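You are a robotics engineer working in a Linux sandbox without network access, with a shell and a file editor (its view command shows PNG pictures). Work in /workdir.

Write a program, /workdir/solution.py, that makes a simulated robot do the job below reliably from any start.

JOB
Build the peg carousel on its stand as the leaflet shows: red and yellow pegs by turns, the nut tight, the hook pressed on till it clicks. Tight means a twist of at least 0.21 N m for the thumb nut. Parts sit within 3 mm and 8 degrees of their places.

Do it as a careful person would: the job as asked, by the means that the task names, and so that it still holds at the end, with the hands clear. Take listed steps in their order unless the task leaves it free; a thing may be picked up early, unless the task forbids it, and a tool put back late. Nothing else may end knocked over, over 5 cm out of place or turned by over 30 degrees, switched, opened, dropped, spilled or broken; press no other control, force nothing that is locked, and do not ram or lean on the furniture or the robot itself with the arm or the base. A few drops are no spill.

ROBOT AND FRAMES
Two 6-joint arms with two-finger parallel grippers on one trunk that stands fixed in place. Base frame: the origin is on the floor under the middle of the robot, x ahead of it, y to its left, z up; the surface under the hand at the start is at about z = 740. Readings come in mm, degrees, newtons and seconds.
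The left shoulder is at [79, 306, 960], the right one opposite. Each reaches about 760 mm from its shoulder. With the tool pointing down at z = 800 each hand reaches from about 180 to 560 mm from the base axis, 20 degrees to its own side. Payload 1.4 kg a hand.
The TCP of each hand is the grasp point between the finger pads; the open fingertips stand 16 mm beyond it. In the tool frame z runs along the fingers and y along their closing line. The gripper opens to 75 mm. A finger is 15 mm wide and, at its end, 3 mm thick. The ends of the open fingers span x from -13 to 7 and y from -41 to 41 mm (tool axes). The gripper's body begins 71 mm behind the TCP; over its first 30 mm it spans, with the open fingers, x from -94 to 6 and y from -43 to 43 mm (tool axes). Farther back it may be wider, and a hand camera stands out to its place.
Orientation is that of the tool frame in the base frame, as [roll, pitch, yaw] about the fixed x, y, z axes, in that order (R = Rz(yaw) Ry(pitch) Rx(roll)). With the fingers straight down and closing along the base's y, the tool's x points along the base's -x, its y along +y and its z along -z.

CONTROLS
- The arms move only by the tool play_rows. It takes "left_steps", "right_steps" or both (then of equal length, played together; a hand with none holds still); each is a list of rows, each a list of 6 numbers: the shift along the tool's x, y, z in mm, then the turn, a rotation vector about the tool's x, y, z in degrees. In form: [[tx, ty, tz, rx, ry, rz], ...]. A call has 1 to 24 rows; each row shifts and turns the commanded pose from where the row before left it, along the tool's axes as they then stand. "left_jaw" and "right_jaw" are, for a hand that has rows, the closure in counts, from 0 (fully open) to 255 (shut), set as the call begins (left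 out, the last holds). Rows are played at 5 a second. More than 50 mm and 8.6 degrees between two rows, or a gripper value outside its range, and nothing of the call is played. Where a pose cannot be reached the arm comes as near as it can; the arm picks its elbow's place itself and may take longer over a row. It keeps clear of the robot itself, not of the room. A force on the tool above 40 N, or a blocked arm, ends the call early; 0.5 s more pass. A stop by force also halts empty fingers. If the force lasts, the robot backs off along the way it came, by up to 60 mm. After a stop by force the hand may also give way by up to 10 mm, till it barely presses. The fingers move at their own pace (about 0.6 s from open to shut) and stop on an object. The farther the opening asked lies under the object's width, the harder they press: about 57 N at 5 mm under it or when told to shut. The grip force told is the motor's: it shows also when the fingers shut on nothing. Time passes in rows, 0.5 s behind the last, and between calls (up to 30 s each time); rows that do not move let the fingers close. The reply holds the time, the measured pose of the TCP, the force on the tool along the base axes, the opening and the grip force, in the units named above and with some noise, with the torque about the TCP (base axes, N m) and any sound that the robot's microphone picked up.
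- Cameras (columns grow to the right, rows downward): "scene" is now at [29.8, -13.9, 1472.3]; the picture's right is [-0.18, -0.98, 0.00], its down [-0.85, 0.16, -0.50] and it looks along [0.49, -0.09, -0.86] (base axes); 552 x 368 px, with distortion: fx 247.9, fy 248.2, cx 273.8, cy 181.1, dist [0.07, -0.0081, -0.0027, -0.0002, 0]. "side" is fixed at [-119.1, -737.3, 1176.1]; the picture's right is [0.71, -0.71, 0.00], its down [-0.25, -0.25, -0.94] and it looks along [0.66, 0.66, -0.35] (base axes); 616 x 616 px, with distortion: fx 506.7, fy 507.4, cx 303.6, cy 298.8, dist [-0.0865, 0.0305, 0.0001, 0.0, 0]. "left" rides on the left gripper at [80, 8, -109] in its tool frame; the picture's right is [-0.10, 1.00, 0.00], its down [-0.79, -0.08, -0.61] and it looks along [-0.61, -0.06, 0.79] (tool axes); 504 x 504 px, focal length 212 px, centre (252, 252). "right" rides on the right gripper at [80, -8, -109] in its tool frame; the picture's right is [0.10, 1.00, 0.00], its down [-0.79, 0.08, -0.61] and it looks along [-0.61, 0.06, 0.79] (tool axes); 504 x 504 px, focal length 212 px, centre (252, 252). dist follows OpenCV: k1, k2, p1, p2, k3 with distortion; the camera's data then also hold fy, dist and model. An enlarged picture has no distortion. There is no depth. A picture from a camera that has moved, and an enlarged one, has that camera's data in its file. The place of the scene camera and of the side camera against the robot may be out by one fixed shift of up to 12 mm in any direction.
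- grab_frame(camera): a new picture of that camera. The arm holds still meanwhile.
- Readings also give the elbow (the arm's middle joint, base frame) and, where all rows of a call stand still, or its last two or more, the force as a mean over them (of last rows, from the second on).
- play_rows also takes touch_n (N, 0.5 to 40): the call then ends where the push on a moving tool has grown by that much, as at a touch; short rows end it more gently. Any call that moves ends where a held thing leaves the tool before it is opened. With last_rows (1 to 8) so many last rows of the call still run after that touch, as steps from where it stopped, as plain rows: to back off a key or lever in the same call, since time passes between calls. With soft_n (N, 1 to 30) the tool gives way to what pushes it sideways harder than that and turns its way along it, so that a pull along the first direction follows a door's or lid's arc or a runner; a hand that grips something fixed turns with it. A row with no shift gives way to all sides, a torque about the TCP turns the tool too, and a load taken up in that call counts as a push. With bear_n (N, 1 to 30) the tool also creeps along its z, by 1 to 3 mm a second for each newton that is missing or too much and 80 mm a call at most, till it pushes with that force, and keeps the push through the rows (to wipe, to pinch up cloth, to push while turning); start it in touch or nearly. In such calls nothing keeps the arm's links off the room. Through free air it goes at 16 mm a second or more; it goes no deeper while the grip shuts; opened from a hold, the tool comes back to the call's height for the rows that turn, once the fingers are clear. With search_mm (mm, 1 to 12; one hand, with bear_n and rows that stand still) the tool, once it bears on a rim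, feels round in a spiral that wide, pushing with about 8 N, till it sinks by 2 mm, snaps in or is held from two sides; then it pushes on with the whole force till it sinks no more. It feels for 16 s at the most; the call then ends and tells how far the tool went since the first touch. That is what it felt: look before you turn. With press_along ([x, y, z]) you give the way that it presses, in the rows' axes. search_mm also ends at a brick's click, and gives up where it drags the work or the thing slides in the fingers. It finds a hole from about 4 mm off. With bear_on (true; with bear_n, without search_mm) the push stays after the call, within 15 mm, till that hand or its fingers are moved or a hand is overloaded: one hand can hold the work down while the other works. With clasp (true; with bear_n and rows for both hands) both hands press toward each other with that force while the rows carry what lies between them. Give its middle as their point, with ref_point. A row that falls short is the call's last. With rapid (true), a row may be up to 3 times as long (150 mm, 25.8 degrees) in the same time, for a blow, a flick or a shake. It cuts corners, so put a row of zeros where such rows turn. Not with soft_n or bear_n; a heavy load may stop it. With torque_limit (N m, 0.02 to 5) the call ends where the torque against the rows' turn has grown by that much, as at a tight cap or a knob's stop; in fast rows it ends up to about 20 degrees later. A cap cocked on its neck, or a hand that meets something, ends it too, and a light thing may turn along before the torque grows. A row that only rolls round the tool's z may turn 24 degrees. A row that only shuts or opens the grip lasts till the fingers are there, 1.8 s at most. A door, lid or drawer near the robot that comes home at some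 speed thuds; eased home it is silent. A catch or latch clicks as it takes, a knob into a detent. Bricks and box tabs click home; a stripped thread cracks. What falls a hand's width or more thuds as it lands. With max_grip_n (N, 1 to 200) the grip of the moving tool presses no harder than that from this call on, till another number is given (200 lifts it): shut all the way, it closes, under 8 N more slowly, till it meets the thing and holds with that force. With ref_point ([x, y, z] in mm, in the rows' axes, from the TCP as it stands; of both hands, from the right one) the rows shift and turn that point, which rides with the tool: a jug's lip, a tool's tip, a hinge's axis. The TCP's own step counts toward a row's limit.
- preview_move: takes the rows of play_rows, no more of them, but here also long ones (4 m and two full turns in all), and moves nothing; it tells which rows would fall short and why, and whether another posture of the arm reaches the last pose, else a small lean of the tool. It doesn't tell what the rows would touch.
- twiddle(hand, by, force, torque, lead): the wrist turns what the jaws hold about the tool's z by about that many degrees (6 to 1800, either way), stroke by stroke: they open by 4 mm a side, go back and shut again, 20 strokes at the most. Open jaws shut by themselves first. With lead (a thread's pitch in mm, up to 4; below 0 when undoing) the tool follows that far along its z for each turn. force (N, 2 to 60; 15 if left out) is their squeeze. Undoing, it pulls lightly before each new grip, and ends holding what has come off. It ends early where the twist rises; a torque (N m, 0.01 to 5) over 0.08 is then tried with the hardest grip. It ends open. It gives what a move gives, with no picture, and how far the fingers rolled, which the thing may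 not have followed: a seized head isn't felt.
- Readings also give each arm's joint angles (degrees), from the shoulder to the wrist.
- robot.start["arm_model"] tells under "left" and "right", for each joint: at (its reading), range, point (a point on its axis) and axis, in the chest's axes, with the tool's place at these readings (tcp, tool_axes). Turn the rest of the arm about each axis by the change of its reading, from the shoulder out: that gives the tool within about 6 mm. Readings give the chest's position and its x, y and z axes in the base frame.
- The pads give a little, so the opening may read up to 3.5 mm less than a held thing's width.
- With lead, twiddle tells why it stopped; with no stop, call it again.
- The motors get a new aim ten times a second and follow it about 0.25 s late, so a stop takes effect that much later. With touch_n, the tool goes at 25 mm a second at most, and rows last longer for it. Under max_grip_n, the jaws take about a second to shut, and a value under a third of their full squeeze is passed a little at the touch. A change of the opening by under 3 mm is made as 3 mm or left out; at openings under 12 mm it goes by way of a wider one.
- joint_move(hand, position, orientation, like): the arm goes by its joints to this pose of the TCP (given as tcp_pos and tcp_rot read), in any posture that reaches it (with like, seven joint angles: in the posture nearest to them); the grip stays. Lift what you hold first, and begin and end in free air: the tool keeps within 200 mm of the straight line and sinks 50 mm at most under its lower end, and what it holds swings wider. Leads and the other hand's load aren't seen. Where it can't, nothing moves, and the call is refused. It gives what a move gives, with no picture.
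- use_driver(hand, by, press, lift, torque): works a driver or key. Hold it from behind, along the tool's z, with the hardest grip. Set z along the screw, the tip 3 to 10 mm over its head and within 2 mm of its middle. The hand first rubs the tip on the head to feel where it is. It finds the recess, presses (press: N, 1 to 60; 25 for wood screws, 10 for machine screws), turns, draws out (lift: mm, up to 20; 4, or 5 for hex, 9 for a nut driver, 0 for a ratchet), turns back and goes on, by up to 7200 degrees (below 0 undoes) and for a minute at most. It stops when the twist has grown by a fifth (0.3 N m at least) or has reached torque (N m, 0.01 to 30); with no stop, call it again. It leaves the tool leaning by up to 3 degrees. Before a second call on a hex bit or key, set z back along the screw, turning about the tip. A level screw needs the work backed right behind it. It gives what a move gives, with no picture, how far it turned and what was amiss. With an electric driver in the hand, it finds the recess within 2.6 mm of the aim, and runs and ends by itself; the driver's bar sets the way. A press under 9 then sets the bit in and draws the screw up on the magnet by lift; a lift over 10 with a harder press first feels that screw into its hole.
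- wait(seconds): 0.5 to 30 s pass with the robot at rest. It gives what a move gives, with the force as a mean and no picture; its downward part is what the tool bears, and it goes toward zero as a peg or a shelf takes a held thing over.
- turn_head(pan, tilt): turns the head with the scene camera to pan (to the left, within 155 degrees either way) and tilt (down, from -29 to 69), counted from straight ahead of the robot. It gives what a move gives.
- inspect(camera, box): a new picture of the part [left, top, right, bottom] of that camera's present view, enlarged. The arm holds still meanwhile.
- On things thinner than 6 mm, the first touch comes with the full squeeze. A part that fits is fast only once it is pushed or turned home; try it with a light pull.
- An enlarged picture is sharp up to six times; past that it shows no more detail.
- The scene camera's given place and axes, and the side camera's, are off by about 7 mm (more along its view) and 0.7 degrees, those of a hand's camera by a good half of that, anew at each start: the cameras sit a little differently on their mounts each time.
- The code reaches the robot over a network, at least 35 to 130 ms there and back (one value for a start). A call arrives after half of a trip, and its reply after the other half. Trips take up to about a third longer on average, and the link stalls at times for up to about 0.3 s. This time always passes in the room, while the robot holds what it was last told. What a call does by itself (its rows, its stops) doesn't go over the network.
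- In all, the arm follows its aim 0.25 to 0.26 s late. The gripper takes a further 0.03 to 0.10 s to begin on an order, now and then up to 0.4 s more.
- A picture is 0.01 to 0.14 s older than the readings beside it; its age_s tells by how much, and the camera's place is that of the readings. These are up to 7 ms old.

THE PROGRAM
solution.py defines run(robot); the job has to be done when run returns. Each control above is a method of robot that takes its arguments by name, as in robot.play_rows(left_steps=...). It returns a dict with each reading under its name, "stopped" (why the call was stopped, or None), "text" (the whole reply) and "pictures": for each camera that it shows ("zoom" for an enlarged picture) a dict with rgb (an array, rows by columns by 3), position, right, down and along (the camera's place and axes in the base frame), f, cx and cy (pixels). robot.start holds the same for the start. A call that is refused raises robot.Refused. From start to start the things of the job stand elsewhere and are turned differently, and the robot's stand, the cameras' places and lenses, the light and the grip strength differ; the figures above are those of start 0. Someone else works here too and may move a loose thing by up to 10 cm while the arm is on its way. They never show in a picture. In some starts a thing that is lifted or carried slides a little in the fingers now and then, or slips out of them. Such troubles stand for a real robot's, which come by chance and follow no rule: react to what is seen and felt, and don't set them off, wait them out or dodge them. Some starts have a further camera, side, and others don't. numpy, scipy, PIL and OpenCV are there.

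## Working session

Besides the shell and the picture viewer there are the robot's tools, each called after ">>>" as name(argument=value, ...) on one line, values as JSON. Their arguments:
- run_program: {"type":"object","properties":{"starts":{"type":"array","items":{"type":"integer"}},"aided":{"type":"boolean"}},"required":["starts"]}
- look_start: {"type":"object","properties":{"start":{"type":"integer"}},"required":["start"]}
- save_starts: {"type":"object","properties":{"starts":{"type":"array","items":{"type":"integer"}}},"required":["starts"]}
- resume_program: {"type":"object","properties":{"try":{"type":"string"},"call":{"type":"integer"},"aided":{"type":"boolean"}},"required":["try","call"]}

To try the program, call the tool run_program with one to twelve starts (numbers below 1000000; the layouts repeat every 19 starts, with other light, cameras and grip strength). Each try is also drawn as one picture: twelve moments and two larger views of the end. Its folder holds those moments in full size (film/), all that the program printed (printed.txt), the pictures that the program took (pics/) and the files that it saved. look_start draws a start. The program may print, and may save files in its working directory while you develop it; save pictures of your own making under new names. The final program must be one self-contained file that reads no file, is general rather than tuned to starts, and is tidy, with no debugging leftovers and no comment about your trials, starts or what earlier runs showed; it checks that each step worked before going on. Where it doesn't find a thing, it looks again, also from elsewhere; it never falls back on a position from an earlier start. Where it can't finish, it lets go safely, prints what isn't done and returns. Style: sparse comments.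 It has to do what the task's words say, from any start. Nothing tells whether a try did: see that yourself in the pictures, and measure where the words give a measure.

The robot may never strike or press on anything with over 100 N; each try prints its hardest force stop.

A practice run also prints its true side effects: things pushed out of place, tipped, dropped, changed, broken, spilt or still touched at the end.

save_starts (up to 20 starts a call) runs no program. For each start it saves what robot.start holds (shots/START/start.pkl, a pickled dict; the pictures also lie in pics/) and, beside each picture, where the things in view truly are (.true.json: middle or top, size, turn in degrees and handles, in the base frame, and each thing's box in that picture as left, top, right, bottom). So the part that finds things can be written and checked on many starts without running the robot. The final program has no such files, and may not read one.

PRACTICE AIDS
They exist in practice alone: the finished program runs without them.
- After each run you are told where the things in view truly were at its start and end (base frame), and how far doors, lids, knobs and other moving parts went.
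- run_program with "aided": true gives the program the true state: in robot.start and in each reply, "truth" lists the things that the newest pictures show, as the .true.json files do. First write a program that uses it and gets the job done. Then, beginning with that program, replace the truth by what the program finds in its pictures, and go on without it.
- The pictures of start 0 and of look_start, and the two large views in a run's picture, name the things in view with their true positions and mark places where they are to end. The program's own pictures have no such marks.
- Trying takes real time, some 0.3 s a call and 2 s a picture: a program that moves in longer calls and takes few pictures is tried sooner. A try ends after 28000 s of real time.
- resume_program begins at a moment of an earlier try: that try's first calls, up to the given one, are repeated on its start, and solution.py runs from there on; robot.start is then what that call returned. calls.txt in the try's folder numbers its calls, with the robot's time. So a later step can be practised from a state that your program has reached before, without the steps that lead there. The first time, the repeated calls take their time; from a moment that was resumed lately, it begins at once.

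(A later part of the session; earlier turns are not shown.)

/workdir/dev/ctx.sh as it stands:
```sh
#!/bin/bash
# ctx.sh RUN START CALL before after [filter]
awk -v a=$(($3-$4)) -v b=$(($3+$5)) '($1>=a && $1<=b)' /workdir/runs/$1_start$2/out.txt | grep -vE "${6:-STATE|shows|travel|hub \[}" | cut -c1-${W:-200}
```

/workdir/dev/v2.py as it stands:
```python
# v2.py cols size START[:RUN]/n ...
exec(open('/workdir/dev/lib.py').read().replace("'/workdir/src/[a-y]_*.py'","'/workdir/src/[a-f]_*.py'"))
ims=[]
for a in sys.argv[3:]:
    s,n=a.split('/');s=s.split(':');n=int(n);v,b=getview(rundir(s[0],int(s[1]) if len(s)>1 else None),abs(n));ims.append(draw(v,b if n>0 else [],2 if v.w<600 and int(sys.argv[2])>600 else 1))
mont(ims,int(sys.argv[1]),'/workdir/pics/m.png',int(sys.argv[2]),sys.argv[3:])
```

View /workdir/pics/m.png

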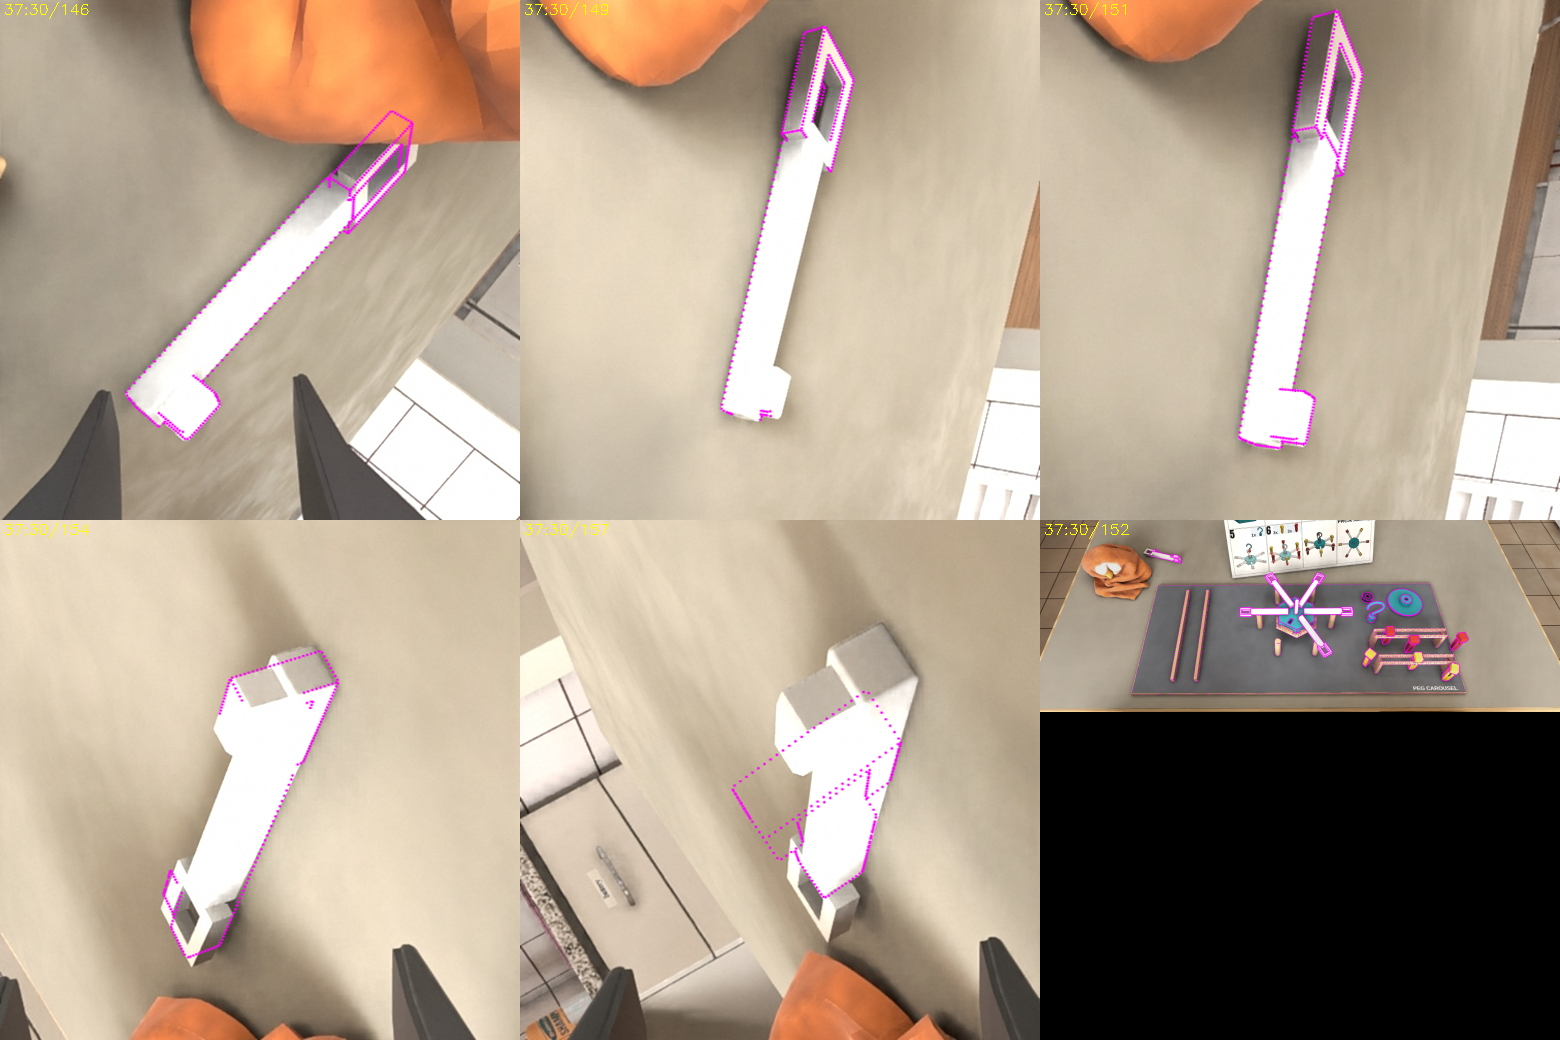

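```bash
cd /workdir; export OMP_NUM_THREADS=1; cat dev/tr.py; python3 dev/tr.py 37:30 "carousel arm" | cut -c1-150 | awk 'length>0' | head -60;  W=150 dev/ctx.sh 030 37 563 563 0 "STATE|shows|travel|hub \[|look|scene|board|in sight|held|lift|refit| at |anchor|watch|enter|down|grip|sits" | head -50
```

```text
# tr.py START[:RUN] name... : when do things truly move
import pickle,sys,glob,numpy as np
a=sys.argv[1].split(':');d=sorted(glob.glob(f'/workdir/runs/{"%03d"%int(a[1]) if len(a)>1 else "*"}_start{a[0]}'))[-1]
last={}
with open(d+'/calls.pkl','rb') as f:
    while True:
        try:c=pickle.load(f)
        except EOFError: break
        if c['name'] not in('inspect','grab_frame'): continue
        for x in c['r'].get('truth') or []:
            if any(k in x['name'] for k in sys.argv[2:]):
                p=[v for k,v in x.items() if k.startswith(('centre','top'))][0];t=[v for k,v in x.items() if k in('yaw','tilt')]
                if x['name'] not in last or np.abs(np.array(p)-last[x['name']][0]).max()>1.5: print(c['n'],x['name'],p,t,'last seen',last.get(x['name'],[0,0])[1]);last[x['name']]=[np.array(p),0]
                last[x['name']][1]=c['n']
4 carousel arm [375.0, 216.0, 763.0] [-90.0, 0] last seen 0
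4 carousel arm [421.0, 216.0, 763.0] [-90.0, 0] last seen 4
4 carousel arm [486.0, 269.0, 762.0] [-112.0, 2] last seen 4
4 carousel arm [695.0, 293.0, 751.0] [94.0, 180] last seen 4
4 carousel arm [579.0, 171.0, 758.0] [-177.0, 90] last seen 4
4 carousel arm [538.0, 101.0, 755.0] [3.0, 6] last seen 4
5 carousel arm [375.0, 216.0, 763.0] [-90.0, 0] last seen 4
5 carousel arm [421.0, 216.0, 763.0] [-90.0, 0] last seen 5
5 carousel arm [486.0, 269.0, 762.0] [-112.0, 2] last seen 5
5 carousel arm [695.0, 293.0, 751.0] [94.0, 180] last seen 5
5 carousel arm [579.0, 171.0, 758.0] [-177.0, 90] last seen 5
5 carousel arm [538.0, 101.0, 755.0] [3.0, 6] last seen 5
6 carousel arm [375.0, 216.0, 763.0] [-90.0, 0] last seen 5
6 carousel arm [421.0, 216.0, 763.0] [-90.0, 0] last seen 6
6 carousel arm [486.0, 269.0, 762.0] [-112.0, 2] last seen 6
6 carousel arm [695.0, 293.0, 751.0] [94.0, 180] last seen 6
6 carousel arm [579.0, 171.0, 758.0] [-177.0, 90] last seen 6
6 carousel arm [538.0, 101.0, 755.0] [3.0, 6] last seen 6
7 carousel arm [375.0, 216.0, 763.0] [-90.0, 0] last seen 6
7 carousel arm [421.0, 216.0, 763.0] [-90.0, 0] last seen 7
7 carousel arm [486.0, 269.0, 762.0] [-112.0, 2] last seen 7
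7 carousel arm [695.0, 293.0, 751.0] [94.0, 180] last seen 7
7 carousel arm [579.0, 171.0, 758.0] [-177.0, 90] last seen 7
7 carousel arm [538.0, 101.0, 755.0] [3.0, 6] last seen 7
8 carousel arm [375.0, 216.0, 763.0] [-90.0, 0] last seen 7
8 carousel arm [421.0, 216.0, 763.0] [-90.0, 0] last seen 8
8 carousel arm [486.0, 269.0, 762.0] [-112.0, 2] last seen 8
8 carousel arm [695.0, 293.0, 751.0] [94.0, 180] last seen 8
8 carousel arm [579.0, 171.0, 758.0] [-177.0, 90] last seen 8
8 carousel arm [538.0, 101.0, 755.0] [3.0, 6] last seen 8
9 carousel arm [375.0, 216.0, 763.0] [-90.0, 0] last seen 8
9 carousel arm [421.0, 216.0, 763.0] [-90.0, 0] last seen 9
9 carousel arm [486.0, 269.0, 762.0] [-112.0, 2] last seen 9
9 carousel arm [695.0, 293.0, 751.0] [94.0, 180] last seen 9
9 carousel arm [579.0, 171.0, 758.0] [-177.0, 90] last seen 9
9 carousel arm [538.0, 101.0, 755.0] [3.0, 6] last seen 9
10 carousel arm [375.0, 216.0, 763.0] [-90.0, 0] last seen 9
10 carousel arm [421.0, 216.0, 763.0] [-90.0, 0] last seen 10
10 carousel arm [486.0, 269.0, 762.0] [-112.0, 2] last seen 10
10 carousel arm [695.0, 293.0, 751.0] [94.0, 180] last seen 10
10 carousel arm [579.0, 171.0, 758.0] [-177.0, 90] last seen 10
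10 carousel arm [538.0, 101.0, 755.0] [3.0, 6] last seen 10
11 carousel arm [375.0, 216.0, 763.0] [-90.0, 0] last seen 10
11 carousel arm [421.0, 216.0, 763.0] [-90.0, 0] last seen 11
11 carousel arm [486.0, 269.0, 762.0] [-112.0, 2] last seen 11
11 carousel arm [695.0, 293.0, 751.0] [94.0, 180] last seen 11
11 carousel arm [579.0, 171.0, 758.0] [-177.0, 90] last seen 11
11 carousel arm [538.0, 101.0, 755.0] [3.0, 6] last seen 11
12 carousel arm [375.0, 216.0, 763.0] [-90.0, 0] last seen 11
12 carousel arm [421.0, 216.0, 763.0] [-90.0, 0] last seen 12
12 carousel arm [486.0, 269.0, 762.0] [-112.0, 2] last seen 12
12 carousel arm [695.0, 293.0, 751.0] [94.0, 180] last seen 12
12 carousel arm [579.0, 171.0, 758.0] [-177.0, 90] last seen 12
12 carousel arm [538.0, 101.0, 755.0] [3.0, 6] last seen 12
13 carousel arm [375.0, 216.0, 763.0] [-90.0, 0] last seen 12
13 carousel arm [421.0, 216.0, 763.0] [-90.0, 0] last seen 13
13 carousel arm [486.0, 269.0, 762.0] [-112.0, 2] last seen 13
13 carousel arm [695.0, 293.0, 751.0] [94.0, 180] last seen 13
13 carousel arm [579.0, 171.0, 758.0] [-177.0, 90] last seen 13
13 carousel arm [538.0, 101.0, 755.0] [3.0, 6] last seen 13
17 9s survey [('cover', [76.0, -301.0, 8.0], 1), ('hook', [20.0, -200.0, 39.0], 0), ('red', [-70.0, -388.0, 32.0], 1), ('red', [-76.0, -273.0, 32.0], 
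19 25s mount left [ 1.3   1.41 -3.06 -0.05 -0.01 -0.2 ] 0.84 1  [v002]
30 50s mount right [-2.76 -0.69 -4.84 -0.04 -0.08  0.09] 0.94 0  [v006]
39 74s plan arm [-26. 320.  16.]  left stop 3.0 cpu 4.1 
43 91s examine arm mean 0.98 sup 0.82 0 [-1.07 -0.75 -1.65 -2.6   0.97 -1.13]  [v011]
60 116s plan arm [-147.   55.    7.]  right fit 1.1 cpu 1.0 
67 142s examine arm mean 0.26 sup 0.77 0 [-0.58  3.01 -0.07 -1.11 -0.37 -0.39]  [v017]
96 180s plan arm [-136.  266.   15.]  left fit 2.0 cpu 1.3 
102 201s examine arm mean 0.37 sup 0.79 0 [-1.96 -0.53 -1.13  0.01 -1.8   0.66]  [v030]
152 273s plan arm [-112.  128.    7.]  right fit 1.2 cpu 1.2 
159 296s examine arm mean 0.77 sup 0.86 0 [ 0.42  2.71  0.13 -0.31  1.66 -0.31]  [v049]
188 332s relax 
202 345s plan arm [ 27. 151.   7.]  left stop 2.2 cpu 0.9 
209 365s examine arm mean 0.92 sup 0.86 0 [-0.97  0.02  0.37  0.09  0.02  0.02]  [v062]
229 390s plan arm [-151.   77.    7.]  right fit 0.5 cpu 1.2 
236 416s examine arm mean 0.61 sup 0.82 0 [ 0.09  2.84 -1.11 -0.56 -1.7  -0.2 ]  [v068]
272 457s plan arm [-90. 266.  15.]  left fit 1.4 cpu 1.0 
279 479s examine arm mean 0.91 sup 0.89 0 [-0.08  0.97 -0.26 -2.19 -3.28 -0.25]  [v081]
314 521s plan arm [ 68. 221.   9.]  left pass 4.7 cpu 0.5 
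314 521s plan arm [186. 345.   0.]  left take 7.3 cpu 0.0 
321 538s examine arm mean 0.87 sup 0.67 0 [ 1.04  0.28 -0.14 -1.39 -0.    0.25]  [v094]
343 570s offer 0.85 [-0.23 -0.1   0.74 -1.2   0.34  0.98]  [v100]
346 573s offer 0.82 [ 0.21  0.18 -0.18 -0.23 -0.24 -0.03]  [v101]
375 619s plan arm [186. 345.   0.]  left take 7.3 cpu 0.0 
381 634s examine arm mean 0.87 sup 0.78 3 [ -2.38  -1.91   1.45   5.8  -90.6   -2.65]  [v113]
381 634s replan 21.0 90.8 inf [0. 0. 0.] 
381 634s plan arm [184. 343.   1.]  left take inf cpu 0.0 
381 634s slide arm 10.2 ('left', array([ 0.67,  0.  , -0.74]), array([ 94.87, -14.62,   4.72]), array([  7.65, -18.48,   0.  ])) 
386 647s examine arm mean 0.83 sup 0.74 1 [ 2.44  1.69 -0.11 -0.9   0.06 -1.25]  [v115]
390 658s slid [ 0.72  0.67  0.85  0.12 -0.2   0.04] [-10.4   1.2   2.5] 
407 670s survey [('cover', [76.0, -301.0, 8.0], 0), ('hook', [21.0, -200.0, 39.0], 0), ('red', [-70.0, -388.0, 32.0], 0), ('red', [-76.0, -273.0, 32.0
407 670s plan arm [186. 342.   8.]  left take 4.9 cpu 0.1 
412 688s examine arm mean 0.93 sup 0.82 5 [  4.35   2.87  -5.04  -3.38 -91.45   8.85]  [v118]
412 688s replan 30.0 91.9 inf [0. 0. 0.] 
412 688s plan arm [190. 345.   3.]  left take inf cpu 0.0 
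412 688s slide arm 10.4 ('left', array([ 0.67,  0.  , -0.74]), array([ 81.11, -14.72,   4.6 ]), array([  7.65, -18.48,   0.  ])) 
416 697s examine arm mean 0.72 sup 0.72 1 [ 0.68  0.11 -0.78 -0.05  0.46 -0.55]  [v120]
420 707s slid [ 1.83  1.44  2.54 -0.07 -0.5   0.04] [-6.3 -0.2  0.7] 
437 718s survey [('cover', [77.0, -301.0, 7.0], 0), ('hook', [21.0, -200.0, 38.0], 0), ('red', [-70.0, -388.0, 32.0], 0), ('red', [-76.0, -273.0, 32.0
437 718s plan arm [192. 338.   8.]  left take 5.0 cpu 0.1 
442 736s examine arm mean 0.91 sup 0.81 4 [  4.44   3.94  -5.08  -8.66 -91.53  10.21]  [v123]
442 736s replan 27.6 92.5 inf [0. 0. 0.] 
442 736s plan arm [196. 342.   3.]  left take inf cpu 0.0 
442 736s slide arm 10.6 ('left', array([ 0.67,  0.  , -0.74]), array([ 69.65, -10.26,   5.99]), array([  7.65, -18.48,   0.  ])) 
446 744s examine arm mean 0.86 sup 0.81 1 [ 1.07 -0.32 -0.63 -0.43  0.38 -1.14]  [v125]
450 753s slid [-0.41  0.44 -0.54 -0.2  -0.04  0.1 ] [-8.1  0.4  1.2] 
467 765s survey [('cover', [77.0, -301.0, 7.0], 0), ('hook', [21.0, -200.0, 38.0], 0), ('red', [-70.0, -389.0, 31.0], 0), ('red', [-76.0, -273.0, 32.0
467 765s plan arm [204. 339.  -2.]  left take 5.6 cpu 0.0 
472 781s examine arm mean 0.80 sup 0.80 2 [   4.06   -1.11    2.95  -51.39 -170.67    6.08]  [v128]
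472 781s replan 38.6 178.3 inf [ 0.  0. 30.] Traceback (most recent call last):
  File "/workdir/dev/tr.py", line 13, in <module>
    if x['name'] not in last or np.abs(np.array(p)-last[x['name']][0]).max()>1.5: print(c['n'],x['name'],p,t,'last seen',last.get(x['name'],[0,0])[1]);last[x['name']]=[np.array(p),0]
                                                                                  ~~~~~^^^^^^^^^^^^^^^^^^^^^^^^^^^^^^^^^^^^^^^^^^^^^^^^^^^^^^^^^^^^^^^
BrokenPipeError: [Errno 32] Broken pipe
```

```bash
cd /workdir; export OMP_NUM_THREADS=1; sed -n 80,177p src/a_math.py; ls runs/030_start37/state0* | head -20 | tr '\n' ' '; python3 dev/v2.py 3 520 37:30/113 37:30/115 37:30/118
```

```text
    v = to_vec(inv(A) @ B)
    return A @ from_vec(np.multiply.outer(s, v))


def unit(v):
    v = np.asarray(v, float)
    return v / np.maximum(np.linalg.norm(v, axis=-1, keepdims=True), 1e-12)


def angle(a, b):
    return np.degrees(np.arccos(np.clip(np.sum(unit(a) * unit(b), -1), -1, 1)))


def swing(a, b):
    """The smallest rotation that takes direction a to direction b."""
    axis = np.cross(a, b)
    if np.linalg.norm(axis) < 1e-9:
        axis = np.cross(a, EX if abs(a[0]) < 0.9 else EY)
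    return rot(unit(axis), angle(a, b))


def wrap(deg):
    return (np.asarray(deg) + 180) % 360 - 180


# ---------------------------------------------------------------- arm kinematics
# Joints: base turn, shoulder, elbow, wrist pitch, wrist swing (0 = straight), roll.

SHOULDER_OUT, UPPER_ARM, FOREARM, FOREARM_BEND, WRIST = 20.0, 264.0, 252.24, 13.76, 74.0
TOOL_OFFSET = np.array([44.0, 0.0, 166.3])
ARM_BASE = {'left': np.array([60.0, 300.0, 960.0]), 'right': np.array([60.0, -300.0, 960.0])}
LOW, HIGH = np.array([-120, -60, 26.0, -87, -87, -117]), np.array([120, 115, 160.0, 87, 87, 117])


def arm_chain(hand, q):
    """Tool pose and the points shoulder, elbow, wrist pitch, wrist centre."""
    q = np.asarray(q, float)
    R1 = rot(EZ, q[..., 0])
    shoulder = ARM_BASE[hand] + R1 @ (SHOULDER_OUT * EX)
    elbow = shoulder + R1 @ rot(EY, q[..., 1]) @ (UPPER_ARM * EZ)
    pitch = elbow + R1 @ rot(EY, q[..., 1] + q[..., 2] - FOREARM_BEND) @ (FOREARM * EZ)
    R4 = R1 @ rot(EY, q[..., 1] + q[..., 2] + q[..., 3])
    wrist = pitch + R4 @ (WRIST * EZ)
    R = R4 @ rot(EX, q[..., 4]) @ rot(EZ, q[..., 5])
    return pose(R, wrist + R @ TOOL_OFFSET), np.stack([shoulder, elbow, pitch, wrist], -2)


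def link_points(hand, q):
    """Points along the forearm, in the wrist's motors and in the palm."""
    T, joints = arm_chain(hand, q * np.array([1, 1, 1, 1, 1, 0]))
    elbow, pitch, wrist = np.moveaxis(joints[..., 1:, :], -2, 0)
    return np.stack([elbow, (elbow + pitch) / 2, pitch, wrist, wrist - 60 * T[..., :3, 0], wrist + 95 * T[..., :3, 2]], -2)


def arms_apart(hand, q, other_q):
    """The room between the links of the two arms."""
    apart = np.linalg.norm(link_points(hand, q)[..., None, :] - link_points(OTHER[hand], other_q)[..., None, :, :], axis=-1)
    apart[..., -1, -1] += 100
    return (apart.min((-1, -2)) - 115) / 2


def fk(hand, q):
    return arm_chain(hand, q)[0]


def ik(hand, T, zero=0.0):
    """Joint readings (elbow up) and the margin in degrees to the nearest limit; below 0 is out of reach."""
    R = T[..., :3, :3]
    w = T[..., :3, 3] - R @ TOOL_OFFSET - ARM_BASE[hand]
    q0 = np.degrees(np.arctan2(w[..., 1], w[..., 0]))
    M = rot(EZ, -q0) @ R
    q4 = np.degrees(np.arcsin(np.clip(-M[..., 1, 2], -1, 1)))
    q5 = np.degrees(np.arctan2(M[..., 1, 0], M[..., 1, 1]))
    total = np.arctan2(M[..., 0, 2], M[..., 2, 2])
    r = np.hypot(w[..., 0], w[..., 1]) - SHOULDER_OUT - WRIST * np.sin(total)
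    z = w[..., 2] - WRIST * np.cos(total)
    d = np.hypot(r, z)
    bend = np.arccos(np.clip((d * d - UPPER_ARM ** 2 - FOREARM ** 2) / (2 * UPPER_ARM * FOREARM), -1, 1))
    q1 = np.degrees(np.arctan2(r, z) - np.arctan2(FOREARM * np.sin(bend), UPPER_ARM + FOREARM * np.cos(bend)))
    q2 = np.degrees(bend) + FOREARM_BEND
    q = np.stack([q0, q1, q2, wrap(np.degrees(total) - q1 - q2), q4, q5], -1) - zero
    margin = np.minimum(q - LOW, HIGH - q).min(-1)
    return q, np.where(d > UPPER_ARM + FOREARM, margin + UPPER_ARM + FOREARM - d, margin)


def read_pose(reply, hand):
    return pose(Rotation.from_euler('xyz', reply[hand + '_tcp_rot'], degrees=True).as_matrix(),
                reply[hand + '_tcp_pos'])


def read_joints(reply, hand):
    a = np.array(reply[hand + '_joint angles'], float)
    s = -1 if hand == 'left' else 1
    return np.array([s * a[0], a[1], a[3], a[4], s * (a[5] - 90), s * a[6]])


def joints_told(hand, q):
    s = -1 if hand == 'left' else 1
runs/030_start37/state0039.pkl runs/030_start37/state0060.pkl runs/030_start37/state0096.pkl runs/030_start37/state0152.pkl runs/030_start37/state0202.pkl runs/030_start37/state0229.pkl runs/030_start37/state0272.pkl runs/030_start37/state0314.pkl runs/030_start37/state0375.pkl runs/030_start37/state0381.pkl runs/030_start37/state0407.pkl runs/030_start37/state0412.pkl runs/030_start37/state0437.pkl runs/030_start37/state0442.pkl runs/030_start37/state0467.pkl runs/030_start37/state0472.pkl runs/030_start37/state0501.pkl runs/030_start37/state0506.pkl runs/030_start37/state0532.pkl runs/030_start37/state0537.pkl 
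```

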